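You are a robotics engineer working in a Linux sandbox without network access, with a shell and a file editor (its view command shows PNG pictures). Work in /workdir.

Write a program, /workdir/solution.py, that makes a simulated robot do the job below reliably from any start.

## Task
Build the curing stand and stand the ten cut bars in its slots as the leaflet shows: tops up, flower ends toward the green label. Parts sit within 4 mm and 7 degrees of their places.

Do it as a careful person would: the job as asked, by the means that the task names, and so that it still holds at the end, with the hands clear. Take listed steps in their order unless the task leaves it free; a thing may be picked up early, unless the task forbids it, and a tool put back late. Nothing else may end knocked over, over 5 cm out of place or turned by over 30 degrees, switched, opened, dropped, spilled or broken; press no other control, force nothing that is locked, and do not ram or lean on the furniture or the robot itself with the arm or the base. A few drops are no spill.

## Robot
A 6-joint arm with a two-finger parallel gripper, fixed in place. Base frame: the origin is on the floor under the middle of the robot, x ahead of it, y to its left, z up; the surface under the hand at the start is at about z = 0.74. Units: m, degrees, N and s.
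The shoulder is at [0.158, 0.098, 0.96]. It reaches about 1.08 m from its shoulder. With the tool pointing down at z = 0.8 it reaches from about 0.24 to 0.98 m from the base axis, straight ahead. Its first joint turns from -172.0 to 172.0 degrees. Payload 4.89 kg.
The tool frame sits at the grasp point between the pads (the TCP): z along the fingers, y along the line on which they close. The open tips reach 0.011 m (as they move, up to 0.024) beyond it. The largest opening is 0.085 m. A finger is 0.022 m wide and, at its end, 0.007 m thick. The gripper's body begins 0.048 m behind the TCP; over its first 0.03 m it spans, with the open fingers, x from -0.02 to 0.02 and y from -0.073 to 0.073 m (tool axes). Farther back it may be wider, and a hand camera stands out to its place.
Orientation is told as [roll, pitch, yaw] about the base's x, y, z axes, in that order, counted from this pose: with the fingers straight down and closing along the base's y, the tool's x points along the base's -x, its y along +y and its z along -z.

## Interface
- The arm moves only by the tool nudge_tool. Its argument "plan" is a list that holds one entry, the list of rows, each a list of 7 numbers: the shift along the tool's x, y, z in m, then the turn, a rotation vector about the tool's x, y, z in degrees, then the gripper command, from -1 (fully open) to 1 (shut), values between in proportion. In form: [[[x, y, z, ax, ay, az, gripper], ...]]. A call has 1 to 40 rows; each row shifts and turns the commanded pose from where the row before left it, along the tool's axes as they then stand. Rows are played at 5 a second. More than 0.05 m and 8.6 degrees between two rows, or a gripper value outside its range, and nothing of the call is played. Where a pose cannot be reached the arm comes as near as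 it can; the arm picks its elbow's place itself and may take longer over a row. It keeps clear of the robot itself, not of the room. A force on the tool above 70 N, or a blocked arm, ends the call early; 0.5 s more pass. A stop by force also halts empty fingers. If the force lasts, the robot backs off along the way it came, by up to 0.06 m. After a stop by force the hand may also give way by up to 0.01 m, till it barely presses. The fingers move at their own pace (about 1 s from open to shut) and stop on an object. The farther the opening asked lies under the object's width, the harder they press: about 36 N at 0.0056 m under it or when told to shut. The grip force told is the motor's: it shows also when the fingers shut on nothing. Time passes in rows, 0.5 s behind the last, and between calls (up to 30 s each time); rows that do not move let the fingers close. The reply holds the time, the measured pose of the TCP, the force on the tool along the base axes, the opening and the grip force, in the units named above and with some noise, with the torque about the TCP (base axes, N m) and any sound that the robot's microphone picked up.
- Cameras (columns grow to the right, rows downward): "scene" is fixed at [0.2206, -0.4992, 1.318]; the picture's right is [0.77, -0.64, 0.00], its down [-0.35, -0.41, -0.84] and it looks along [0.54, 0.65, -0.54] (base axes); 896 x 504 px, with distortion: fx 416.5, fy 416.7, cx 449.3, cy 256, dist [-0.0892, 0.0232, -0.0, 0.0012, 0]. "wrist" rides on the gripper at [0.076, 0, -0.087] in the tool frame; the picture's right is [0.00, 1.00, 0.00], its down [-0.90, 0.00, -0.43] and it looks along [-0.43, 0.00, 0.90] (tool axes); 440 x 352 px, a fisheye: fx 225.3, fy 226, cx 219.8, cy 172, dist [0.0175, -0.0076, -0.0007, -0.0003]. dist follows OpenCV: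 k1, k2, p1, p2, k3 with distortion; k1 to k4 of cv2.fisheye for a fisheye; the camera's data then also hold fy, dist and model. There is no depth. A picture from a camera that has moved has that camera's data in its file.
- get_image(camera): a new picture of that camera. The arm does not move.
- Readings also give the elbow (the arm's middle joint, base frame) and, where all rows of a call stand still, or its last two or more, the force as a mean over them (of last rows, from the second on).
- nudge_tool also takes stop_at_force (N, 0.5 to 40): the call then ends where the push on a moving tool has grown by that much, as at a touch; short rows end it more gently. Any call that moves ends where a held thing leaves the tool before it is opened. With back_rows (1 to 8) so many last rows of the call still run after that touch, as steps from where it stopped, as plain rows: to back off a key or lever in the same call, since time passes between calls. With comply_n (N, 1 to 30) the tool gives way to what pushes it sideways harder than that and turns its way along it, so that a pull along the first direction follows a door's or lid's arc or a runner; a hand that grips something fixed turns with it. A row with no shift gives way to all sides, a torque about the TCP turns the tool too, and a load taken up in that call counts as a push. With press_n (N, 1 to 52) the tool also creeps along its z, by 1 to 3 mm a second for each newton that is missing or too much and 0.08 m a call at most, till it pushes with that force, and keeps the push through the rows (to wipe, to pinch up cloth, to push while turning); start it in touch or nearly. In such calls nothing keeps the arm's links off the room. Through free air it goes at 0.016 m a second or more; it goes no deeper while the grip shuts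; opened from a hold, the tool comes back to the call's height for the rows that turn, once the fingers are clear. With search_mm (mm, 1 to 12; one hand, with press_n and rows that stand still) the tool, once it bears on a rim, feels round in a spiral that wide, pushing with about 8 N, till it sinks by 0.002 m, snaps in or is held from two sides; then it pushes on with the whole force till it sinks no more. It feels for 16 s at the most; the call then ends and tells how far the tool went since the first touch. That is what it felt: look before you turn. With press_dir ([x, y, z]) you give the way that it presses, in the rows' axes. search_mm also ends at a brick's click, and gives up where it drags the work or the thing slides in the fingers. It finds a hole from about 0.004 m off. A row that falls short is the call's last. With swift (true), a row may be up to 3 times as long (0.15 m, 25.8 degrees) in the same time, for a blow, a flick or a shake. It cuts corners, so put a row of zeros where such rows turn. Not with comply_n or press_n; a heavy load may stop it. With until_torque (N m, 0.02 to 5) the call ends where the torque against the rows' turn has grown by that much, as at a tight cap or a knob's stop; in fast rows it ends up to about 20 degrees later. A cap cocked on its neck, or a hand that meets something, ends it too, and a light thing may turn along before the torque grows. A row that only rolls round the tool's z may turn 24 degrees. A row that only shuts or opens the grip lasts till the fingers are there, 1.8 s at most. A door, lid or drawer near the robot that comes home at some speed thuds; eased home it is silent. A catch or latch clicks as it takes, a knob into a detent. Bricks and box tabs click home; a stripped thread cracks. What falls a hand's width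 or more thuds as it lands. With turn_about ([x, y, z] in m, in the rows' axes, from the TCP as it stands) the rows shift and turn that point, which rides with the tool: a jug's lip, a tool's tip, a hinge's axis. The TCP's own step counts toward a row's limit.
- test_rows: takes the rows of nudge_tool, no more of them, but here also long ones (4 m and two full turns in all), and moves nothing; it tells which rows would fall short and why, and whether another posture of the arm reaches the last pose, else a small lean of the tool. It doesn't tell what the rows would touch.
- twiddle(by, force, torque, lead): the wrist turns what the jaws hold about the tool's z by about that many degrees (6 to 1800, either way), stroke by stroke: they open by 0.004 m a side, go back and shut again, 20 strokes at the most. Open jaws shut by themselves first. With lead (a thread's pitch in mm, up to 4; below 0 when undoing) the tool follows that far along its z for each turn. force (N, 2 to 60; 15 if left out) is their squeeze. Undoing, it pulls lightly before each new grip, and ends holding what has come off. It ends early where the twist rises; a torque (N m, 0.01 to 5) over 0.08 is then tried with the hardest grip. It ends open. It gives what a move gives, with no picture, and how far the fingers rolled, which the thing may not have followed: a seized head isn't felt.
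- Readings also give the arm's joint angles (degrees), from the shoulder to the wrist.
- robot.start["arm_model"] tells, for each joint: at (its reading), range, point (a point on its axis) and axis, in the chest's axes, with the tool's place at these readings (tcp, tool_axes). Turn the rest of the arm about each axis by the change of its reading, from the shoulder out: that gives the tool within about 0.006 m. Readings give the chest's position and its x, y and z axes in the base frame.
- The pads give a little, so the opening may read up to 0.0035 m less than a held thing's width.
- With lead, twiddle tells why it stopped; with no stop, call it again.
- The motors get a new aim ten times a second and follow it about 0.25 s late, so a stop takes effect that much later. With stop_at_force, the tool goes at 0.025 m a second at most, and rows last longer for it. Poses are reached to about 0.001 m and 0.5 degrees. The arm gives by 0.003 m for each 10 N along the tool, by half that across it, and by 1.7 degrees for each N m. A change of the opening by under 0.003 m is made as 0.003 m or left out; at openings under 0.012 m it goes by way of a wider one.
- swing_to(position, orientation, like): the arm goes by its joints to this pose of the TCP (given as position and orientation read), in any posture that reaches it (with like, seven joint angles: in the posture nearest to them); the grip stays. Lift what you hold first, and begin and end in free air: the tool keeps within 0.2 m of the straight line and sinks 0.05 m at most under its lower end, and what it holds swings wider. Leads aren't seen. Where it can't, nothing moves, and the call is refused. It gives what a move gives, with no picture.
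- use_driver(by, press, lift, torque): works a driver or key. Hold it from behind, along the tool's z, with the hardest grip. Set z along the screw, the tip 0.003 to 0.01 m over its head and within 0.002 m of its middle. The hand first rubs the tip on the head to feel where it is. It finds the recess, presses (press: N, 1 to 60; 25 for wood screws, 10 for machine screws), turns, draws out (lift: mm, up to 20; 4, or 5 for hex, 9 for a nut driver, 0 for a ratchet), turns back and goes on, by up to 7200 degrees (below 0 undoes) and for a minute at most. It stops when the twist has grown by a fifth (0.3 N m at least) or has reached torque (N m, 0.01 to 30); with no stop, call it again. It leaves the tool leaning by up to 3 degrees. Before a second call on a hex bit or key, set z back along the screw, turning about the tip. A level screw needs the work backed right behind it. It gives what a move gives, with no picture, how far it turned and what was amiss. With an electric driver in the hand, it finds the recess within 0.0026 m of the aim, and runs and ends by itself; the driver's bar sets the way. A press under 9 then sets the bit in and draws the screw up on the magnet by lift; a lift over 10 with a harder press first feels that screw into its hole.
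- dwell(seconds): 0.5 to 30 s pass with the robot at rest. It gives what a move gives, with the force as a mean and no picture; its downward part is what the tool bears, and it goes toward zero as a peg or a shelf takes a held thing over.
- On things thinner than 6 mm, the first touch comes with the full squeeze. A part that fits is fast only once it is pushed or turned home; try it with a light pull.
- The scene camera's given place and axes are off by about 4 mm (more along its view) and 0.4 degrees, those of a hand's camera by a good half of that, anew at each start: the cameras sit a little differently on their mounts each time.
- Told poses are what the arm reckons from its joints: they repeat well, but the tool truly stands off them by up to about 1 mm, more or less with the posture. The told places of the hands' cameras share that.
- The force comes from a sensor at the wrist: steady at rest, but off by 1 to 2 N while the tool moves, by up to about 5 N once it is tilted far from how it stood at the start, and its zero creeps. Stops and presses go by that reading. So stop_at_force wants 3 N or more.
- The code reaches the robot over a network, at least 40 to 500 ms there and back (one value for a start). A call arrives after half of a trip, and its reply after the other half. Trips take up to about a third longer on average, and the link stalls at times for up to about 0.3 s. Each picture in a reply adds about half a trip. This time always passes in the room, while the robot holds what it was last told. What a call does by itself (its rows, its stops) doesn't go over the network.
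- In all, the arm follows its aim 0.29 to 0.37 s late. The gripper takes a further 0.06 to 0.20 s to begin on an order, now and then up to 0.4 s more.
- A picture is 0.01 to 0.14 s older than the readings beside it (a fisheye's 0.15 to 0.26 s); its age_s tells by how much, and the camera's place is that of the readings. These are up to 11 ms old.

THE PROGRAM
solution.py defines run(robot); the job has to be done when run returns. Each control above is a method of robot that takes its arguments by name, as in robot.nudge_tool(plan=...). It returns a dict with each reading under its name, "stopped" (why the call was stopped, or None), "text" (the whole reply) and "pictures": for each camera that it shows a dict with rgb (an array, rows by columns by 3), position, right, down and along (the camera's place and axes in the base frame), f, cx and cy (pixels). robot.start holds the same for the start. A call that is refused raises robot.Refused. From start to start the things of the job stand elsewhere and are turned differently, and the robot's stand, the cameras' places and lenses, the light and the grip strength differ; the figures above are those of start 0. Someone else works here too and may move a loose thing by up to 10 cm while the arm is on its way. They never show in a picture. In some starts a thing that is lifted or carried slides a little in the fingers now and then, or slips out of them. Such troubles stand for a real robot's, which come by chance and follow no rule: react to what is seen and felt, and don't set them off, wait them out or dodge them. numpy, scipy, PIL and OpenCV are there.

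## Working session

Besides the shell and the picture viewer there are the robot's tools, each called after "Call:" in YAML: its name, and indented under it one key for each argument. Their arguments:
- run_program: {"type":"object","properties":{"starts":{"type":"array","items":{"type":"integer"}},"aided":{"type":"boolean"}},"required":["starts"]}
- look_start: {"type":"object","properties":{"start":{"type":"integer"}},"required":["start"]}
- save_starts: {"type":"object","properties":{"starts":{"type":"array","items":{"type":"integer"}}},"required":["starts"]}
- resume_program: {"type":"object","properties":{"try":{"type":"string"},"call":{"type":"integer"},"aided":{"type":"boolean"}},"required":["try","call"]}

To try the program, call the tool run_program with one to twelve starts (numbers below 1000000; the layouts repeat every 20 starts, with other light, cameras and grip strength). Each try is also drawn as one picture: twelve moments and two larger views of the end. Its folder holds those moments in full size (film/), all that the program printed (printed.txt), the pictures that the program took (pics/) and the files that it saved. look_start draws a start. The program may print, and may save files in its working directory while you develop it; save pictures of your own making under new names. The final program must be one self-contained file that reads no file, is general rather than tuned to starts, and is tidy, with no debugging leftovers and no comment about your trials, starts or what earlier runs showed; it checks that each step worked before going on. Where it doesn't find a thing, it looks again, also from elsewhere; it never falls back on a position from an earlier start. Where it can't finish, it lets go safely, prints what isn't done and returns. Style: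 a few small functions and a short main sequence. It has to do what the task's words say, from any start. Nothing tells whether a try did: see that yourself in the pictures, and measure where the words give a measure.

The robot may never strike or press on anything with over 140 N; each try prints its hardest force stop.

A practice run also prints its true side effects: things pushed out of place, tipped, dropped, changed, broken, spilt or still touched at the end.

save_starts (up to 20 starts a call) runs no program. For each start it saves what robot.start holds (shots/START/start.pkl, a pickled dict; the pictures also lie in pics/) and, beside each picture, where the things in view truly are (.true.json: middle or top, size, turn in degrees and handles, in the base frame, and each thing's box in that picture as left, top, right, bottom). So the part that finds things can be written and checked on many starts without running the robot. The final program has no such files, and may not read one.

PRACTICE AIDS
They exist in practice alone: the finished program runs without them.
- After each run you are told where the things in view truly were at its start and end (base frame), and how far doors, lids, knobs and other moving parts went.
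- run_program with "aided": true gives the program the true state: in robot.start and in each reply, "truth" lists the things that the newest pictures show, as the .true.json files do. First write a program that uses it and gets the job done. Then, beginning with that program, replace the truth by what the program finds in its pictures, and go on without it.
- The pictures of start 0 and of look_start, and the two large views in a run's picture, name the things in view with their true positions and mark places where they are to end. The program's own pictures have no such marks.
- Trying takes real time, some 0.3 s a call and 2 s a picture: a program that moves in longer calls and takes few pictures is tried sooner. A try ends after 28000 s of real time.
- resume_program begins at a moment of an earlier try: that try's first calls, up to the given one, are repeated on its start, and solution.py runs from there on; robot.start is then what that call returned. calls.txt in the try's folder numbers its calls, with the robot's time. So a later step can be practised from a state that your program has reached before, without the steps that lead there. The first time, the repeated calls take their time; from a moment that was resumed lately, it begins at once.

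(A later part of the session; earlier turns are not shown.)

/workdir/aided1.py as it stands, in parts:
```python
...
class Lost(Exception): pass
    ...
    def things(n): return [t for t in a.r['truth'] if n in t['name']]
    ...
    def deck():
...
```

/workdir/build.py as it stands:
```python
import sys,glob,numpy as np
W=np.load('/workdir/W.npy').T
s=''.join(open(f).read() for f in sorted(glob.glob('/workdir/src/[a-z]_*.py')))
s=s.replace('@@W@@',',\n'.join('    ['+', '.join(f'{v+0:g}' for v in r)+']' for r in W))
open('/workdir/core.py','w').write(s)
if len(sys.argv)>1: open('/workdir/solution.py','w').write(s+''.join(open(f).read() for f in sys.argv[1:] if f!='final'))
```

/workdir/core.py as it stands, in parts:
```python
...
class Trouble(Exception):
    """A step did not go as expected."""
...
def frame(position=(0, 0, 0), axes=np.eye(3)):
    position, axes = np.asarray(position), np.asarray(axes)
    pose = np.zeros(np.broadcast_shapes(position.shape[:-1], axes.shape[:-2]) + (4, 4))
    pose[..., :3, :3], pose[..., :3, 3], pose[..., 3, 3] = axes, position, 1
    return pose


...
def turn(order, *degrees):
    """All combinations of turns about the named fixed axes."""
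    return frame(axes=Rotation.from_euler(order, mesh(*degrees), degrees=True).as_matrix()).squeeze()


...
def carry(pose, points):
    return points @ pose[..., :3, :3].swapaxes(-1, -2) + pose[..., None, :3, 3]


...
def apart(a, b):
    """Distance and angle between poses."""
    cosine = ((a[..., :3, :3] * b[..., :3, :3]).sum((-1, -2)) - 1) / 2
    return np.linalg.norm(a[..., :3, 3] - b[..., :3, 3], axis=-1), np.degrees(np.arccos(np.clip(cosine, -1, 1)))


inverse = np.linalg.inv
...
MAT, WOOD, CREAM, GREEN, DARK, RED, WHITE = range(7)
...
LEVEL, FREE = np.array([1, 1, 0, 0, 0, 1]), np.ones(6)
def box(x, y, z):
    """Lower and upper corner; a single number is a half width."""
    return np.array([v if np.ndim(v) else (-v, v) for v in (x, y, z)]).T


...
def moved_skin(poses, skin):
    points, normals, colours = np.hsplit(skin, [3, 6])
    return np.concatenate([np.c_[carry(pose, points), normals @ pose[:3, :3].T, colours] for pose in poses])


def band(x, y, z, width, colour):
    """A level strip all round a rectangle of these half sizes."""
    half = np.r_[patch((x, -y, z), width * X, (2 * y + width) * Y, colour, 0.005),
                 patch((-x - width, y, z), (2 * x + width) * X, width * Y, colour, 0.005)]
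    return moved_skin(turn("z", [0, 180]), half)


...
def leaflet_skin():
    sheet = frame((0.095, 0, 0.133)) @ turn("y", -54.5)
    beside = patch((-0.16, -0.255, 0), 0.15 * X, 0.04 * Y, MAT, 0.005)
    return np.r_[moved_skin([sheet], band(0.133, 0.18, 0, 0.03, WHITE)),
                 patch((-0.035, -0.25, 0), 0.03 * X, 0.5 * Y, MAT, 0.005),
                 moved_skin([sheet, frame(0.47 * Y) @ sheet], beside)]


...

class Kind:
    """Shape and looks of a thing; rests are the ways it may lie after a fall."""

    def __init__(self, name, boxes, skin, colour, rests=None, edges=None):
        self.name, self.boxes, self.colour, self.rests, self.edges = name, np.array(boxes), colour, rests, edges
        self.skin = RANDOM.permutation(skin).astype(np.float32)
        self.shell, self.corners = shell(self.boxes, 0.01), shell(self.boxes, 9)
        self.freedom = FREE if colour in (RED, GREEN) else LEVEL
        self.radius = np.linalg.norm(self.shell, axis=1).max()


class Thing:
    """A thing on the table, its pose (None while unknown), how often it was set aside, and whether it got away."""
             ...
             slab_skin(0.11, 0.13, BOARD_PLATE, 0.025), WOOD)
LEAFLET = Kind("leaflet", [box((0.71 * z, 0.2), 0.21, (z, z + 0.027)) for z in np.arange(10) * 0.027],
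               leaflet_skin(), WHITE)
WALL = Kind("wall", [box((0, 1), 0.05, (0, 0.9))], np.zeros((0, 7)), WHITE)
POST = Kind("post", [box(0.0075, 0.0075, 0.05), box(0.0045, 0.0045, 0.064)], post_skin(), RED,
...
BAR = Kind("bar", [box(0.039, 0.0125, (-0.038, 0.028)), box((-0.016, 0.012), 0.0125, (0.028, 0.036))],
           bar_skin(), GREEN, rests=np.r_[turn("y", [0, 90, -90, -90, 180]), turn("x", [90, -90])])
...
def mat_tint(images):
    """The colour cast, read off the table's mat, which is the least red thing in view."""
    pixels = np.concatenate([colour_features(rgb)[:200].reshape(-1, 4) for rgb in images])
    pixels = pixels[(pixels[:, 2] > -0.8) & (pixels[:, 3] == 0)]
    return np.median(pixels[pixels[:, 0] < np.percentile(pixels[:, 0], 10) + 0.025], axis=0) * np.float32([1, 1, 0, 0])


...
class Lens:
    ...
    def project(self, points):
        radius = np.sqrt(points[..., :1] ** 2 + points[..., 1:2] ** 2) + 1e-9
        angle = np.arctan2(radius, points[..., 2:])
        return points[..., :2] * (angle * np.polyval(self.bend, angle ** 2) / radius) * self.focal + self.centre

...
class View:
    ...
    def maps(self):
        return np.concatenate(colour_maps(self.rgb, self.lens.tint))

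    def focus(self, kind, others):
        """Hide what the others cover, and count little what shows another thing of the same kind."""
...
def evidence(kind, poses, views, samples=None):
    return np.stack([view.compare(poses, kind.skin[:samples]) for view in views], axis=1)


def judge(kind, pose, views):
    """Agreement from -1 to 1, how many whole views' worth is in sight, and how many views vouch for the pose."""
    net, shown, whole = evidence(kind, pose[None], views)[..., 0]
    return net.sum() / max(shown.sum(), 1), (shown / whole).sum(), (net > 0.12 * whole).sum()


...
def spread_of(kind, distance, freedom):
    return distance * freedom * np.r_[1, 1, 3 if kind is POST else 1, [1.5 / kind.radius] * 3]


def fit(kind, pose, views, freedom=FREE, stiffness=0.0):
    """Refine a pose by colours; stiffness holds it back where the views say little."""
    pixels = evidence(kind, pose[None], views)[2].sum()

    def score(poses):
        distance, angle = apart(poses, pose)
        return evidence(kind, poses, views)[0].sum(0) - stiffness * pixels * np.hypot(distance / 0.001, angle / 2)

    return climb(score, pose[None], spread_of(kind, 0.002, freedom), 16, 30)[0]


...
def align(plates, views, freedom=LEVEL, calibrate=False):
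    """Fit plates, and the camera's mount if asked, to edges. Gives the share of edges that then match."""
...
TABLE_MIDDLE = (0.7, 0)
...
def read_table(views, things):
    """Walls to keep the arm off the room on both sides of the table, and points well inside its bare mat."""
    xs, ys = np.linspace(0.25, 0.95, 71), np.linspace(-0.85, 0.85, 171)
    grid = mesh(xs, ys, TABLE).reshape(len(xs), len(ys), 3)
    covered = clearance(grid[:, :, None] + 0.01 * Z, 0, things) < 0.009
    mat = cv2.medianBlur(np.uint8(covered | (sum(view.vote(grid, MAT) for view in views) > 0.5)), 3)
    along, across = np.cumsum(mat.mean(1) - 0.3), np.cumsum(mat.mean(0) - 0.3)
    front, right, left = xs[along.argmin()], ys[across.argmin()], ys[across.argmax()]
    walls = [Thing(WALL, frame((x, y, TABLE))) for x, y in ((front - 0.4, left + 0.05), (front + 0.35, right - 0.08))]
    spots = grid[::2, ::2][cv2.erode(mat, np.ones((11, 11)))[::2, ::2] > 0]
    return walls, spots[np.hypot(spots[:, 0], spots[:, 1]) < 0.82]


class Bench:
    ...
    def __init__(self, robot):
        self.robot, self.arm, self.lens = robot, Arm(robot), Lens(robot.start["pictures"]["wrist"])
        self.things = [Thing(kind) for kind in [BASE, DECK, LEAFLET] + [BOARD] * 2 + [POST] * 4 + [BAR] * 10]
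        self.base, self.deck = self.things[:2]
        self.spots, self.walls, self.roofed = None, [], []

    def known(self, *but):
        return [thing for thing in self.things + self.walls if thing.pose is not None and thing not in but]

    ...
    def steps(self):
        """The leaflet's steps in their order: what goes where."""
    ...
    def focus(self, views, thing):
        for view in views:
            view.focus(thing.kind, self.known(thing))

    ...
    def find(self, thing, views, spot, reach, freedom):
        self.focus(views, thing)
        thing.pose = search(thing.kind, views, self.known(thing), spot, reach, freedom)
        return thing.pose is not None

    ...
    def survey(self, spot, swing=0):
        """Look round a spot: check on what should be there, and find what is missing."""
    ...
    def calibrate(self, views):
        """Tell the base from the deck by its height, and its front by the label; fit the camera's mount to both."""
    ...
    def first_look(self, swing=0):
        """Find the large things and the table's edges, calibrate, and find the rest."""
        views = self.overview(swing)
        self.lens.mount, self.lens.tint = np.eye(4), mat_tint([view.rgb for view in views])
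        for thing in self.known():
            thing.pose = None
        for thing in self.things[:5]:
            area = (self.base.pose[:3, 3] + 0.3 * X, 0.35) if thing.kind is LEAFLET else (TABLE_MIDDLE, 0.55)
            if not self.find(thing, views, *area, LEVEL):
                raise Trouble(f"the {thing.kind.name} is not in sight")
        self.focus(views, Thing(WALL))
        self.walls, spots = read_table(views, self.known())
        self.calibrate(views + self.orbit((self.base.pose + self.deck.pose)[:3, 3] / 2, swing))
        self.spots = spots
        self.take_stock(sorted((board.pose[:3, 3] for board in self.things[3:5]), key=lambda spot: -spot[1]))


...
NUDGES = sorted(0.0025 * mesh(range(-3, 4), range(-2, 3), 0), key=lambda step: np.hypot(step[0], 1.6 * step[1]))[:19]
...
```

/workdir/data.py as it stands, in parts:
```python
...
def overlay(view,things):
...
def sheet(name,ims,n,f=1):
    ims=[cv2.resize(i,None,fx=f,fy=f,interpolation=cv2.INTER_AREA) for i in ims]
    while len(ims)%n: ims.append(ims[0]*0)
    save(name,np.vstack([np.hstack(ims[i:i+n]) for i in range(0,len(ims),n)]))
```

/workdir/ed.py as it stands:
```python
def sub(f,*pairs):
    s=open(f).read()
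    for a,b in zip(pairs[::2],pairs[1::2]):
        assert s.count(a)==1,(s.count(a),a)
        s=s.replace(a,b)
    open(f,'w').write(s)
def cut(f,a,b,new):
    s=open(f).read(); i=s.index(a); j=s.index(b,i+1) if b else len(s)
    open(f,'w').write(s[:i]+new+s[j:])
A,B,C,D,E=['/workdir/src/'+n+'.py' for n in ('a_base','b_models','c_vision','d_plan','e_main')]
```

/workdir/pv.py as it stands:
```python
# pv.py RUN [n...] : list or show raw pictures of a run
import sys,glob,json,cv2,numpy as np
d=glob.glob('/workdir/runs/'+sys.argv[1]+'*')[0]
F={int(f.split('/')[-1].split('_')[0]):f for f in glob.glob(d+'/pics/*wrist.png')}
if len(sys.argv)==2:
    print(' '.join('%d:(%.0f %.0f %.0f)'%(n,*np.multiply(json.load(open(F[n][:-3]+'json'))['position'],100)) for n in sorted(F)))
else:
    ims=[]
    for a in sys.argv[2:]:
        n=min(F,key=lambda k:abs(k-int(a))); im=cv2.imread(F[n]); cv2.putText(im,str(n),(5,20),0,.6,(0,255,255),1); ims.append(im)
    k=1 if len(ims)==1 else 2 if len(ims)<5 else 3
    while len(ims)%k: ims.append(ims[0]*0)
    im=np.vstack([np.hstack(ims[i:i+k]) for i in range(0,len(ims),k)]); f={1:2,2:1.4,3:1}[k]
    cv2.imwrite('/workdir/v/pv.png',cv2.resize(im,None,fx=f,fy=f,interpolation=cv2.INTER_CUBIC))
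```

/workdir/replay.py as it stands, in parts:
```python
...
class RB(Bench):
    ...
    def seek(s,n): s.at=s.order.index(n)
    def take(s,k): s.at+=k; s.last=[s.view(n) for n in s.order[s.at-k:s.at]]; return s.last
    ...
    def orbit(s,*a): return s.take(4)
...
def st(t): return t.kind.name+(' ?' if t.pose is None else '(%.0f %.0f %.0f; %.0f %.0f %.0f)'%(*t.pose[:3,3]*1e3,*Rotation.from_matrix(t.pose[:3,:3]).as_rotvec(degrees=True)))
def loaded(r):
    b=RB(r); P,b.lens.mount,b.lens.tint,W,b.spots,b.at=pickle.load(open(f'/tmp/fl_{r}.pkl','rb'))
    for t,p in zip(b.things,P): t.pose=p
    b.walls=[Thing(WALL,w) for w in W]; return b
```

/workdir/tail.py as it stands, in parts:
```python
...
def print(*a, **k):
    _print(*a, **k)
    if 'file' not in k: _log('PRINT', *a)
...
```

```bash
cd /workdir && cat > /tmp/a.py <<'EOF'
import re,sys,numpy as np
from core import NUDGES
for run,a,b in (('024_start1008',170,200),('024_start1006',68,100),('024_start1006',170,181),('024_start1009',120,128),('016_start1',95,110),('020_start9',175,217)):
    print(run); i=0
    for l in open(f'/workdir/runs/{run}/log.txt'):
        if l[0]=='[' and a<=int(l[1:].split()[0])<=b and ' touch ' in l and i<19:
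            v=list(map(float,re.findall(r'-?\d+\.\d+',l.split('dz')[1])))
            print(' ',np.int32(np.round(NUDGES[i][:2]/.0025)),*v,end=';\n' if i%2 else ';'); i+=1
    print()
EOF
./py /tmp/a.py
```

```text
024_start1008
  [0 0] 10.9 0.2 -3.4 -2.8 -0.23 0.05 -0.12;  [-1  0] 14.0 -0.6 -3.4 -1.4 -0.22 0.05 -0.06;
  [1 0] 10.8 0.0 -3.4 -2.7 -0.22 0.06 -0.13;  [ 0 -1] 13.6 0.4 -2.9 -1.0 -0.24 0.05 -0.14;
  [0 1] 13.7 0.1 -3.5 -0.8 -0.23 0.06 -0.13;  [-1 -1] 13.7 0.3 -3.1 -0.9 -0.28 0.07 -0.16;
  [-1  1] 13.9 -0.4 -3.7 -0.6 -0.22 0.05 -0.09;  [ 1 -1] 10.7 -0.2 -3.1 -2.4 -0.22 0.06 -0.11;
  [1 1] 13.8 -0.1 -3.3 -1.5 -0.23 0.06 -0.12;  [-2  0] 13.7 0.1 -3.3 -0.9 -0.24 0.08 -0.14;
  [2 0] 13.7 0.0 -3.2 -1.6 -0.25 0.06 -0.13;  [-2 -1] 13.7 -0.3 -3.2 -0.5 -0.17 0.03 -0.09;
  [-2  1] 13.6 -0.3 -3.6 -1.6 -0.23 0.06 -0.1;
024_start1006
  [0 0] 14.8 0.7 0.1 -1.8 0.0 0.12 0.05;  [-1  0] 12.9 0.4 0.2 -1.7 0.02 0.1 0.06;
  [1 0] 11.7 0.5 0.0 -1.7 0.03 0.08 0.05;  [ 0 -1] 11.3 0.1 1.1 -1.0 0.03 0.07 0.1;
  [0 1] 13.2 0.4 -0.1 -1.8 0.01 0.11 0.06;  [-1 -1] 11.3 0.5 0.3 -0.9 0.02 0.21 0.06;
  [-1  1] 12.0 0.1 -0.1 -1.6 0.02 0.05 0.01;  [ 1 -1] 10.7 0.6 0.7 -0.5 0.07 0.19 0.03;
  [1 1] 12.1 0.4 0.0 -1.8 0.0 0.12 0.04;  [-2  0] 10.7 0.6 0.3 -0.7 -0.01 0.2 0.05;
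  [2 0] 7.4 0.6 0.3 -1.7 -0.02 0.07 0.07;  [-2 -1] 12.9 0.8 0.1 -2.0 0.01 0.16 0.06;
  [-2  1] 15.2 0.1 0.4 -0.6 0.01 0.09 0.09;  [ 2 -1] 6.8 1.0 0.4 -1.4 0.0 0.09 0.06;
  [2 1] 15.2 -0.2 -0.3 -0.2 0.05 0.06 0.03;  [-3  0] 9.6 1.0 0.2 -0.4 -0.01 0.16 0.07;

024_start1006
  [0 0] 13.6 1.5 1.5 -2.2 0.24 0.12 0.21;  [-1  0] 11.5 1.9 1.8 -3.5 0.19 0.08 0.13;
  [1 0] 13.3 0.9 1.8 -2.8 0.23 0.17 0.18;  [ 0 -1] 13.5 1.2 1.4 -2.2 0.23 0.09 0.15;
  [0 1] 0.7 1.6 1.8 -2.0 0.23 0.11 0.16;
024_start1009
  [0 0] 12.5 0.2 0.0 -3.0 0.05 0.15 0.03;  [-1  0] 12.8 0.3 0.4 -2.9 0.0 0.17 0.08;
  [1 0] 2.3 0.3 0.0 -0.9 0.04 0.15 0.04;
016_start1
  [0 0] 12.6 -1.5 0.4 -1.9 0.03 -0.1 -0.08;  [-1  0] 9.9 -1.7 0.9 -3.0 -0.04 -0.09 -0.03;
  [1 0] 12.4 -2.0 0.4 -2.3 -0.03 -0.17 -0.05;  [ 0 -1] 11.9 -1.4 -0.1 -1.7 -0.01 -0.12 -0.04;
  [0 1] 16.3 -2.1 0.2 -2.7 -0.01 -0.16 -0.08;  [-1 -1] 3.3 -2.5 0.0 -1.4 0.03 -0.19 -0.07;

020_start9
  [0 0] 13.9 1.2 0.0 0.2 -0.01 0.06 0.0;  [-1  0] 14.1 0.3 0.1 -0.2 -0.02 -0.01 0.02;
  [1 0] 13.9 0.7 -0.3 -0.2 0.04 0.06 -0.01;  [ 0 -1] 13.8 1.4 -0.3 0.2 0.04 0.17 0.0;
  [0 1] 14.0 1.1 -0.4 -0.2 0.04 0.12 -0.01;  [-1 -1] 13.9 0.4 -0.2 -0.4 0.03 0.02 0.0;
  [-1  1] 13.7 0.5 -0.2 0.3 0.04 0.04 0.0;  [ 1 -1] 13.9 0.9 0.9 -0.6 -0.07 0.02 0.01;
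  [1 1] 13.8 0.9 0.3 0.2 -0.05 0.05 0.0;  [-2  0] 13.7 0.8 0.7 -0.3 0.05 0.04 -0.02;
  [2 0] 13.6 1.3 -0.3 0.1 0.06 0.13 0.0;  [-2 -1] 13.9 0.5 0.5 -0.4 0.07 -0.02 -0.01;
  [-2  1] 14.0 0.8 0.0 -0.6 0.01 0.06 0.01;  [ 2 -1] 13.6 0.6 -0.5 -0.3 0.08 0.04 -0.01;
  [2 1] 13.8 0.6 -0.4 -0.4 0.06 0.02 -0.01;  [-3  0] 13.9 0.8 0.9 -0.2 0.08 0.07 0.0;
  [3 0] 0.1 0.6 -0.4 0.0 -0.03 -0.04 -0.03;
```

```bash
cd /workdir && cat > /tmp/a.py <<'EOF'
from replay import *
E=np.array([(0,y,0.002,-1,0,0) for y in np.linspace(-.2,.2,40)])
for d in sorted(glob.glob('/workdir/runs/02[23]_*')):
    r=d.split('/')[-1]; b=loaded(r); b.at=1; V=b.take(10); L=b.things[2]; p0=L.pose; b.focus(V,L)
    p1=fit(LEAFLET,fit(LEAFLET,p0,V,LEVEL),V,LEVEL); LEAFLET.edges=E
    bx=LEAFLET.boxes; LEAFLET.boxes=bx[5:]
    m=align([L],V); p2=L.pose
    L.pose=p0; m3=align([L],V[:6]); p3=L.pose
    LEAFLET.boxes=bx
    f=lambda p:'%5.1f %5.1f %4.1f'%(*(inverse(p0)@p)[:2,3]*1e3,np.degrees((inverse(p0)@p)[1,0]))
    print(r[-4:],f(p1),'|',f(p2),'%.2f'%m,'|',f(p3),'%.2f'%m3,flush=True)
EOF
./py /tmp/a.py
```

```text
1000   0.4   1.6 -0.1 |   1.9   0.0  0.1 0.98 |   1.3  -0.0 -0.2 1.00
1001   1.6   6.4 -1.1 |   3.2  -0.1 -1.8 0.96 |   2.9  -0.0 -1.7 1.00
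1002   1.6  -1.0 -0.0 |   2.7  -0.0 -0.3 0.92 |   2.4  -0.0 -0.4 1.00
1003   1.2   2.7 -0.7 |   2.9  -0.0 -1.0 0.98 |   2.5  -0.0 -1.0 1.00
1004   0.3  -0.7 -0.7 |   2.4  -0.0 -0.8 0.98 |   1.9  -0.0 -1.0 0.99
1005   0.5   2.3 -0.3 |   2.0  -0.0 -0.4 1.00 |   1.5  -0.0 -0.5 1.00
1006   4.3  -0.3 -0.3 |   6.0   0.0 -0.3 0.98 |   5.6  -0.0 -0.5 1.00
1007  28.2  10.6 -0.5 |  -1.1   0.0 -0.2 0.04 |  -1.1   0.0 -0.2 0.04
1008   4.5   9.7 -1.2 |   5.9  -0.1 -1.6 0.93 |   5.3  -0.0 -1.5 0.99
1009   3.3   3.3 -0.2 |   4.6  -0.0 -0.2 0.96 |   4.1  -0.0 -0.5 1.00
1010   2.2   8.1 -0.3 |   3.4  -0.0 -1.1 0.83 |   3.2  -0.0 -1.0 0.96
1011  -4.4  -1.8 -0.6 |  -2.5   0.0 -0.9 0.98 |  -3.1   0.0 -1.2 1.00
1012   1.2   3.0 -0.4 |   2.9  -0.0 -0.9 0.98 |   2.7  -0.0 -0.9 1.00
```

```bash
cd /workdir && cat > t1.py <<'EOF'
from ed import *
sub(B,'''LEAFLET = Kind("leaflet", [box((0.71 * z, 0.2), 0.21, (z, z + 0.027)) for z in np.arange(10) * 0.027],
               leaflet_skin(), WHITE)
WALL = Kind("wall", [box((0, 1), 0.05, (0, 0.9))]''','''LEAFLET = Kind("leaflet", leaflet_boxes(), leaflet_skin(), WHITE)
WALL = Kind("wall", [box((0, 1.5), 0.3, (0, 0.9))]''',
'''class Kind:''','''def leaflet_boxes():
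    """Steps that wrap the leaning sheet, finest at its foot."""
    heights = np.r_[0, 0.005, 0.013, np.arange(1, 11) * 0.027]
    return [box((0.001 + 0.71 * low, 0.2), 0.21, (low, high)) for low, high in zip(heights, heights[1:])]


class Kind:''')
sub(C,'def fit(kind, pose, views, freedom=FREE, stiffness=0.0):','def fit(kind, pose, views, freedom=FREE, stiffness=0.0, step=0.002):',
'spread_of(kind, 0.002, freedom), 16, 30)','spread_of(kind, step, freedom), 16, 30)')
sub(E,'((front - 0.4, left + 0.05), (front + 0.35, right - 0.08))','((front - 0.4, left + 0.3), (front + 0.35, right - 0.33))',
'''        self.calibrate(views + self.orbit((self.base.pose + self.deck.pose)[:3, 3] / 2, swing))
''','''        views += self.orbit((self.base.pose + self.deck.pose)[:3, 3] / 2, swing)
        self.calibrate(views)
        self.focus(views, self.leaflet)
        self.leaflet.pose = fit(LEAFLET, self.leaflet.pose, views, LEVEL, step=0.007)
''','self.base, self.deck = self.things[:2]','self.base, self.deck, self.leaflet = self.things[:3]')
EOF
python3 t1.py; python3 build.py; cat > fl.py <<'EOF'
from replay import *
for d in sorted(glob.glob('/workdir/runs/'+sys.argv[1]+'*')):
    r=d.split('/')[-1]; b=RB(r); b.first_look()
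    pickle.dump(([t.pose for t in b.things],b.lens.mount,b.lens.tint,[w.pose for w in b.walls],b.spots,b.at),open(f'/tmp/fl_{r}.pkl','wb'))
EOF
./py fl.py '02[23]_'; ./py /tmp/a.py | cut -c1-48; ./py pv.py 023_start1009 | cut -c300-2600
```

```text
1000  -0.2  -0.2 -0.0 |   1.4   0.0  0.1 0.99 | 
1001  -0.2   0.5 -0.3 |   1.7  -0.0 -0.8 0.96 | 
1002   0.1  -0.2  0.0 |   1.2  -0.0 -0.1 0.93 | 
1003   0.1   0.4 -0.0 |   1.7  -0.0 -0.2 0.97 | 
1004  -0.3   0.4 -0.3 |   1.6  -0.0 -0.3 0.98 | 
1005  -0.1   0.5 -0.1 |   1.5  -0.0 -0.3 1.00 | 
1006   0.1   0.1  0.1 |   1.8  -0.0  0.1 0.98 | 
1007   4.1   1.6 -0.5 | -15.5  -0.0  0.0 0.05 | 
1008   0.2   0.7 -0.0 |   1.8  -0.0 -0.4 0.94 | 
1009   0.3   0.4 -0.1 |   1.5  -0.0 -0.2 0.96 | 
1010   0.4  -0.9  0.1 |   1.7  -0.0 -0.6 0.84 | 
1011  -0.4  -0.1  0.2 |   1.4   0.0 -0.0 0.99 | 
1012   0.1  -0.6  0.1 |   1.8  -0.0 -0.3 0.97 | 
85) 53:(49 -19 78) 56:(76 9 98) 65:(50 -24 87) 69:(50 -24 81) 71:(77 4 97) 80:(50 -29 87) 83:(50 -29 81) 86:(77 -0 97) 94:(49 -35 85) 98:(49 -34 78) 105:(83 10 101) 107:(62 2 101) 110:(67 -17 101) 112:(87 -16 101) 115:(52 -30 117) 117:(71 -43 117) 119:(71 -11 117) 121:(50 0 117) 124:(52 32 117) 126:(71 43 117) 128:(96 -17 105) 131:(83 -7 101) 133:(86 -27 101) 135:(99 -18 104) 138:(81 -14 101) 140:(61 -8 101) 142:(64 12 101) 144:(86 12 101) 148:(64 -3 93) 154:(83 -15 101) 156:(62 -13 101) 158:(60 7 101) 160:(82 11 101) 163:(76 11 96) 166:(76 11 90) 168:(76 1 92) 175:(76 7 95) 179:(84 14 101) 182:(63 5 101) 184:(69 -14 101) 186:(89 -12 101) 189:(75 -3 97) 192:(83 -21 101) 194:(63 -18 101) 196:(62 2 101) 199:(84 5 101) 202:(81 2 99) 207:(89 11 101) 209:(67 10 101) 212:(66 -10 101) 214:(86 -15 101) 216:(71 -6 95) 220:(82 -15 101) 223:(63 -7 101) 225:(67 13 101) 227:(89 10 101) 229:(75 -10 98) 233:(75 -10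 92) 235:(75 -7 91) 242:(76 12 94) 245:(76 12 88) 247:(61 -17 91) 253:(69 -1 95) 257:(89 -13 101) 259:(69 -15 101) 261:(63 4 101) 263:(84 12 101) 266:(73 -5 97) 273:(87 -12 101) 275:(67 -11 101) 277:(64 9 101) 279:(86 14 101) 283:(73 -3 98) 289:(85 -13 101) 291:(65 -9 101) 293:(66 11 101) 295:(88 12 101) 297:(73 42 117) 300:(53 35 117) 302:(51 3 117) 304:(68 -10 117) 306:(68 -42 117) 308:(53 -27 117) 310:(83 -15 101) 312:(63 -11 101) 314:(64 9 101) 317:(87 10 101) 320:(73 1 98) 326:(82 -18 101) 328:(63 -9 101) 330:(68 10 101) 332:(90 7 101) 336:(72 2 97) 342:(79 -17 101) 344:(62 -6 101) 346:(70 13 101) 348:(91 6 101) 352:(73 5 96)
```

```bash
cd /workdir && cat > /tmp/b.py <<'EOF'
from replay import *
b=loaded('023_start1007'); b.at=1; V=b.take(10); print(st(b.leaflet))
for t in b.things[3:]: t.pose=None
ims=[]
for v in (V[2],V[8]):
    ims.append(data.overlay(v,b.known())); H=b.lens.height
    m=np.dstack([v.maps[c*H:(c+1)*H] for c in (WHITE,CREAM,MAT)]); ims.append(cv2.resize(np.uint8(np.clip(m*127+128,0,255)),None,fx=2,fy=2))
data.sheet('rv',ims,2,.6)
EOF
./py /tmp/b.py
```

```text
leaflet(1024 329 740; 0 0 -86)
```

View /workdir/v/rv.png

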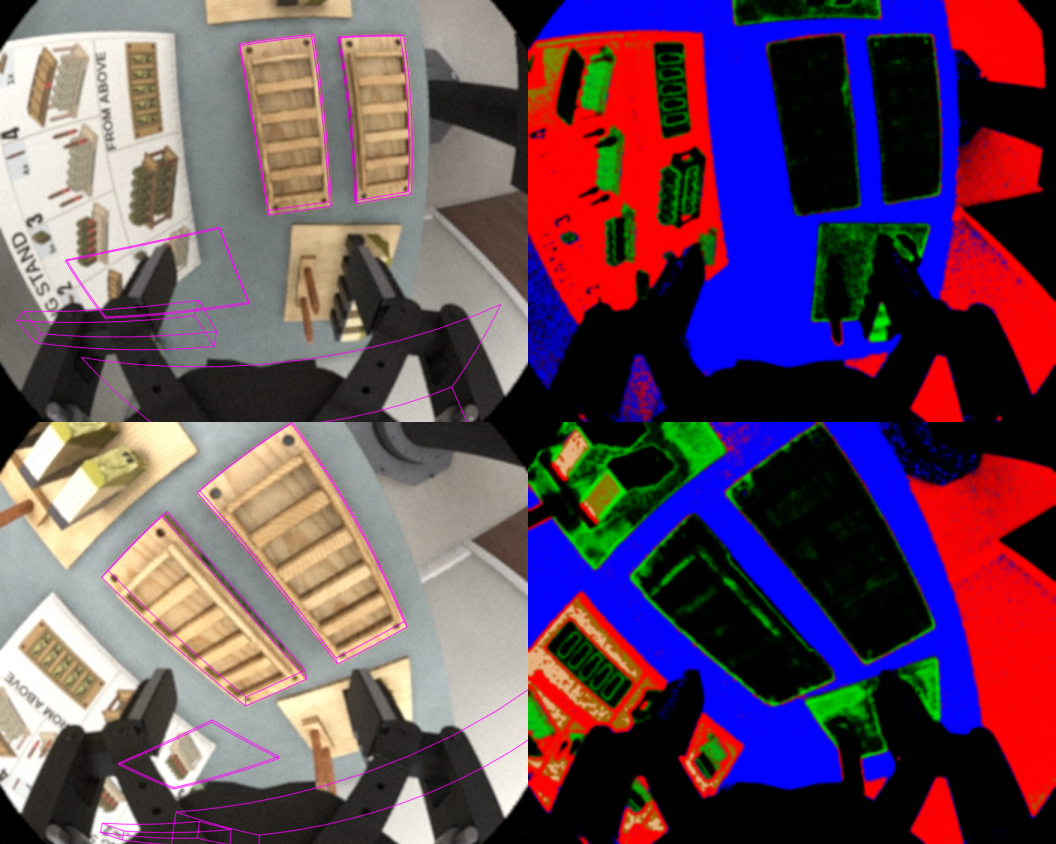

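```bash
cd /workdir && cat > leaftest.py <<'EOF'
from replay import *
R={}
for d in sorted(glob.glob('/workdir/runs/0*_start*')):
    r=d.split('/')[-1]
    if int(r[:3])>=16 and r[:3] not in('018','019','021'): R[r.split('start')[1]]=r
for r in R.values():
    b=RB(r); V=b.take(6); b.lens.tint=mat_tint([v.rgb for v in V]); out=[]; t0=time.time()
    for k in range(5):
        for t in b.things: t.pose=None
        for t in b.things[:2]: b.find(t,V,TABLE_MIDDLE,.55,LEVEL)
        b.find(b.leaflet,V,b.base.pose[:3,3]+.3*X,.35,LEVEL); p=b.leaflet.pose
        net,_,whole=evidence(LEAFLET,p[None],V)
        out.append((float((net/whole).sum()),judge(LEAFLET,p,V)[0],p))
    best=max(out,key=lambda o:o[0]); rel=inverse(max([b.base.pose,b.deck.pose],key=lambda p:p[0,3]))@best[2]
    print(r[9:],np.int32(rel[:2,3]*1e3),'%.0f'%np.degrees(np.arcsin(best[2][1,0])),*['%.1f/%.2f/%.0f'%(o[0],o[1],apart(o[2],best[2])[0]*1e3) for o in out],flush=True)
EOF
./py leaftest.py
```

```text
1 [170 -13] 18 2.3/0.71/0 2.3/0.71/0 2.3/0.71/0 2.3/0.71/1 2.3/0.71/1
3 [135 -13] -0 2.3/0.64/2 2.3/0.64/2 2.3/0.64/1 2.3/0.64/0 2.3/0.64/0
5 [154   6] 1 2.5/0.69/0 2.5/0.69/1 2.5/0.69/2 2.5/0.69/1 2.5/0.69/1
6 [137 -10] -5 2.7/0.76/0 2.7/0.76/1 2.7/0.76/1 2.7/0.76/0 2.7/0.76/1
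2 [186  14] -9 2.2/0.65/0 2.2/0.64/1 2.2/0.65/0 2.2/0.64/1 2.2/0.65/1
4 [169  18] 11 1.9/0.75/1 1.9/0.75/0 1.9/0.75/2 1.9/0.75/0 1.9/0.75/1
7 [178  22] -8 2.1/0.71/1 2.1/0.71/1 2.1/0.71/0 2.1/0.71/0 2.1/0.71/1
10 [141 -31] 13 2.0/0.58/1 2.0/0.58/1 2.0/0.58/0 2.0/0.58/0 2.0/0.58/0
12 [111 -34] 5 2.4/0.70/1 2.4/0.70/1 2.4/0.70/1 2.4/0.70/0 2.4/0.70/1
9 [188 -18] 11 2.0/0.75/0 1.9/0.75/1 1.9/0.75/2 2.0/0.76/1 1.9/0.75/1
1000 [145  13] -9 1.8/0.71/1 1.8/0.71/1 1.8/0.71/0 1.8/0.70/2 1.8/0.70/3
1001 [168 -16] 19 2.3/0.72/0 2.3/0.72/0 2.3/0.72/0 2.3/0.72/1 2.3/0.72/0
1002 [187  18] -9 2.3/0.67/0 2.3/0.67/1 2.3/0.67/0 2.3/0.67/1 2.3/0.67/1
1003 [133 -12] -0 2.3/0.65/1 2.3/0.65/1 2.3/0.65/1 2.3/0.65/0 2.3/0.65/0
1004 [172  16] 12 1.9/0.79/1 1.9/0.79/0 1.9/0.79/0 1.9/0.79/0 1.9/0.79/0
1005 [153   5] 2 2.5/0.69/1 2.5/0.69/1 2.5/0.69/1 2.5/0.69/0 2.5/0.69/1
1006 [137  -9] -5 2.3/0.65/1 2.3/0.65/0 2.3/0.65/1 2.3/0.65/1 2.3/0.65/0
1007 [319 408] -84 2.0/0.67/413 2.0/0.68/414 2.2/0.19/0 2.0/0.68/413 2.2/0.18/2
1008 [182 -41] 18 2.3/0.68/0 2.3/0.68/1 2.3/0.68/0 2.3/0.68/1 2.3/0.68/0
1009 [188 -18] 11 1.9/0.75/1 1.9/0.76/1 2.0/0.76/0 1.9/0.75/1 1.9/0.76/1
1010 [142 -34] 14 1.9/0.57/1 1.9/0.58/1 1.9/0.57/0 1.9/0.58/1 1.9/0.58/0
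1011 [194  11] -7 1.5/0.72/0 1.5/0.72/1 1.5/0.72/1 1.5/0.72/1 1.5/0.72/1
1012 [112 -33] 5 2.4/0.71/1 2.4/0.71/1 2.4/0.71/0 2.4/0.71/0 2.4/0.71/1
```

```bash
cd /workdir && cat > t1.py <<'EOF'
from ed import *
sub(B,'moved_skin([sheet], band(0.133, 0.18, 0, 0.03, WHITE))','moved_skin(sheet @ turn("y", [0, 180]), band(0.133, 0.18, 0, 0.03, WHITE))')
sub(E,'''LEVEL, step=0.007)
''','''LEVEL, step=0.007)
        if judge(LEAFLET, self.leaflet.pose, views)[0] < 0.3:
            raise Trouble("the leaflet does not match its model")
''')
EOF
python3 t1.py; python3 build.py; ./py leaftest.py | awk '{print $1,$(NF-4),$(NF-3),$(NF-2),$(NF-1),$NF}' | sed 's#[0-9.]*/\([0-9.]*\)/#\1/#g' | paste - - ; cat >> fl.py <<'EOF'
    b.at=1; V=b.take(10); b.focus(V,b.leaflet); print(r[9:],'%.2f'%judge(LEAFLET,b.leaflet.pose,V)[0],end='; ',flush=True)
EOF
./py fl.py '02[23]_'; ./py fl.py 015_
```

```text
1 0.71/0 0.71/1 0.71/1 0.71/0 0.71/1	3 0.64/1 0.64/0 0.64/0 0.64/1 0.64/1
5 0.69/1 0.69/1 0.69/2 0.69/1 0.69/0	6 0.76/0 0.76/1 0.76/1 0.76/1 0.76/1
2 0.65/2 0.64/2 0.65/0 0.64/2 0.64/0	4 0.75/0 0.75/1 0.75/0 0.75/1 0.75/1
7 0.71/1 0.71/1 0.71/1 0.71/3 0.71/0	10 0.58/1 0.58/1 0.58/1 0.58/1 0.58/0
12 0.70/0 0.70/0 0.70/0 0.70/1 0.70/0	9 0.76/0 0.75/1 0.75/1 0.76/1 0.76/0
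1000 0.70/1 0.71/0 0.71/1 0.70/1 0.71/1	1001 0.72/0 0.72/0 0.72/1 0.72/1 0.72/0
1002 0.67/0 0.67/0 0.67/1 0.67/1 0.67/1	1003 0.65/1 0.66/0 0.66/0 0.65/1 0.65/1
1004 0.79/0 0.79/0 0.79/0 0.79/1 0.78/1	1005 0.69/1 0.69/0 0.69/0 0.69/0 0.69/0
1006 0.65/0 0.65/1 0.65/1 0.65/1 0.65/1	1007 0.68/1 0.68/1 0.68/0 0.68/0 0.67/1
1008 0.68/1 0.68/1 0.68/0 0.68/1 0.68/1	1009 0.76/0 0.75/1 0.76/0 0.75/1 0.76/1
1010 0.57/0 0.58/0 0.57/0 0.57/1 0.58/1	1011 0.72/1 0.72/1 0.72/1 0.72/1 0.72/0
1012 0.71/1 0.71/1 0.71/1 0.71/0 0.72/0	
1000 0.76; 1001 0.75; 1002 0.72; 1003 0.72; 1004 0.82; 1005 0.73; 1006 0.70; 1007 0.70; 1008 0.76; 
Still running in the background as job /tmp/bash_jobs.1000/1a66be71db64 (pid 7330).
```

```bash
cd /workdir && ./py pv.py 023_start1009 105 107 110 112 179 182 257 259 261
```

```text
(no output)
```

View /workdir/v/pv.png

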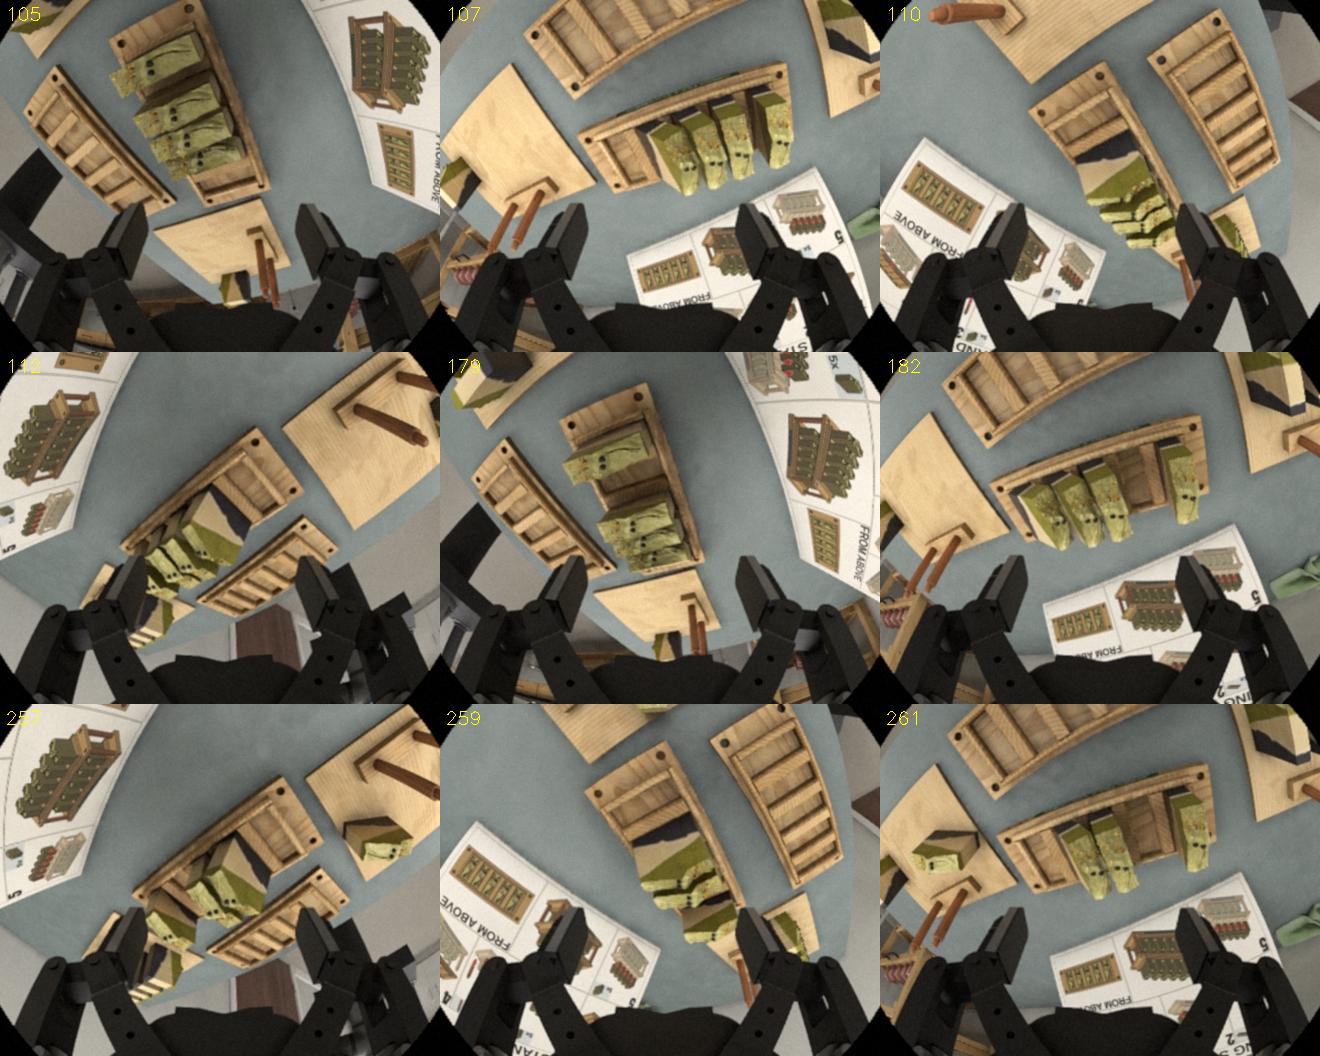

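```bash
cd /workdir && sleep 100; cat /tmp/bash_jobs.1000/1a66be71db64/stdout | tail -1; cat > lean.py <<'EOF'
from replay import *
def rel(b):
    o=[]
    for t in b.things[9:]:
        if t.pose is None: o.append((-9,'?')); continue
        p=inverse(b.base.pose)@t.pose
        if abs(p[1,3])<.16: o.append((p[1,3],st(Thing(BAR,p))[3:]))
    return ' '.join(s for _,s in sorted(o)[::-1])
def setup(seated):
    b=loaded('023_start1009'); bars=sorted([t for t in b.things[9:] if t.pose[1,3]<0],key=lambda t:-t.pose[1,3])
    G=b.steps()[0][2][::-1]
    for t,k in zip(bars,seated): t.pose=None if k is None else G[k]
    return b,bars,G
if __name__=='__main__':
  for n,seated in ((105,(0,1,2,None)),(138,(0,1,2,None)),(179,(0,2,3,None)),(257,(0,2,None,None)),(273,(0,2,3,None)),(342,(0,2,3,None))):
    for k in range(2):
        b,bars,G=setup(seated); b.seek(n); t0=time.process_time(); b.survey(b.base.pose[:3,3]-.05*Y); print(n,rel(b),'%.0fs'%(time.process_time()-t0),flush=True)
EOF
echo; ./py lean.py
```

```text
1000 0.76; 1001 0.75; 1002 0.72; 1003 0.72; 1004 0.82; 1005 0.73; 1006 0.70; 1007 0.70; 1008 0.76; 1009 0.81; 1010 0.67; 1011 0.76; 1012 0.74; 0 0.77; 11 0.78; 2 0.67; 
105 (-0 90 56; 0 0 0) (-1 43 56; 2 2 1) (-2 18 63; 12 -13 5) (-1 -4 45; 11 0 2) 2s
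105 (-0 90 56; 0 0 0) (-1 44 56; 2 2 0) (-3 17 65; 6 -19 2) (-1 -4 45; 11 -0 1) 2s
138 (0 90 56; 0 0 -0) (-1 42 54; 5 3 -1) (-0 0 51; 14 2 5) (-1 -28 58; -32 -1 0) 2s
138 (0 90 56; 0 0 -0) (-1 42 54; 5 3 -0) (-0 -3 50; 12 3 -1) ? 1s
179 (-0 90 56; 0 0 -0) (-1 3 49; 1 1 4) (-1 -25 58; -21 -2 1) (-1 -57 42; 3 -1 0) 2s
179 (-0 90 56; 0 0 -0) (-1 3 48; 1 1 3) (-1 -25 58; -21 -2 1) (-1 -56 43; 4 0 -1) 2s
257 (1 90 56; 0 0 -0) (-0 0 53; 4 0 -2) (-1 -30 60; -23 -0 0) 2s
257 (1 90 56; 0 0 -0) (-0 0 53; 5 0 -1) (-1 -30 60; -24 -1 -0) ? 2s
273 (1 90 56; 0 0 -0) (-0 -0 51; -4 2 -2) (-1 -27 56; -12 -3 2) ? 2s
273 (1 90 56; 0 0 -0) (0 -0 51; -3 2 -2) (-1 -29 55; -15 1 -1) ? 2s
342 (1 90 56; 0 0 -0) (0 6 52; -1 2 2) (-0 -28 55; -15 2 5) 2s
342 (1 90 56; 0 0 -0) (0 6 52; -1 1 3) (2 -27 54; -12 -1 9) 2s
```

```bash
cd /workdir && cat > /tmp/b.py <<'EOF'
from lean import *
def lean(G,a):
    s,r=np.sign(a),np.radians(abs(a)); y=-min(15,12.5+abs(a)/13)+12.5*np.cos(r)+38*np.sin(r); z=38*np.cos(r)+12.5*np.sin(r)-38
    return G@frame((0,s*y/1e3,z/1e3))@turn('x',-a)
A=[-20,-10,0,7,14,21,27,33,39]
for n,cfg in ((257,{0:0,2:14,3:33}),(342,{0:0,2:14,3:33}),(105,{0:0,1:0,2:14,3:33}),(179,{0:0,2:14,3:33,4:33})):
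    b,bars,G=setup((None,)*4); b.seek(n); V=b.take(4); print(n)
    for t,(k,a) in zip(bars,cfg.items()): t.pose=lean(G[k],a)
    for t,(k,a) in list(zip(bars,cfg.items()))[1:]:
        b.focus(V,t); e=evidence(BAR,np.array([lean(G[k],a) for a in A]),V); f=fit(BAR,t.pose,V,FREE,.001)
        print(' ',k,a,np.int32(e[0].sum(0)/10),'%.2f'%judge(BAR,t.pose,V)[0],judge(BAR,t.pose,V)[2],st(Thing(BAR,inverse(t.pose)@f)))
    if n==257:
        H=b.lens.height; b.walls=[]; b.leaflet.pose=None; ims=[]
        for v in V[::2]:
            m=np.dstack([v.maps[c*H:(c+1)*H] for c in (CREAM,GREEN,DARK)]); c=np.int32(b.lens.project(carry(inverse(v.camera),G[2][:3,3]))[0]*2); w=np.s_[c[1]-140:c[1]+140,c[0]-200:c[0]+200]
            ims+=[data.overlay(v,bars)[w],cv2.resize(np.uint8(np.clip(m*127+128,0,255)),None,fx=2,fy=2)[w]]
        data.sheet('rv',ims,2,1.4)
EOF
./py /tmp/b.py
```

```text
257
  2 14 [  -9  205  433  536  413  219   35 -167 -379] 0.54 4 bar(-1 -4 -0; 5 1 0)
  3 33 [-947 -772 -411 -138  139  407  542  480  344] 0.50 4 bar(-2 -3 1; 8 -0 0)
342
  2 14 [-108  128  357  486  601  536  334  108 -122] 0.80 4 bar(-1 0 2; -4 2 0)
  3 33 [-1034  -902  -626  -366  -104   157   352   497   475] 0.54 4 bar(-1 1 2; 1 -1 -0)
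105
  1 0 [ 120  343  448  280   81  -99 -226 -333 -371] 0.73 3 bar(-1 -1 1; -1 0 -0)
  2 14 [-83  94 278 386 474 405 302 193  77] 0.83 3 bar(-2 0 2; -1 1 1)
  3 33 [-999 -911 -637 -358  -73  188  378  517  462] 0.55 4 bar(-1 1 1; 0 -0 0)
179
  2 14 [ -70  128  371  508  609  466  291   90 -130] 0.80 4 bar(-1 -0 2; 1 1 -0)
  3 33 [-128  -61   51  146  247  323  375  416  320] 0.64 4 bar(-0 0 3; 7 -2 0)
  4 33 [-966 -867 -760 -591 -349  -89  138  339  511] 0.34 3 bar(-1 3 -2; -14 -1 -1)
```

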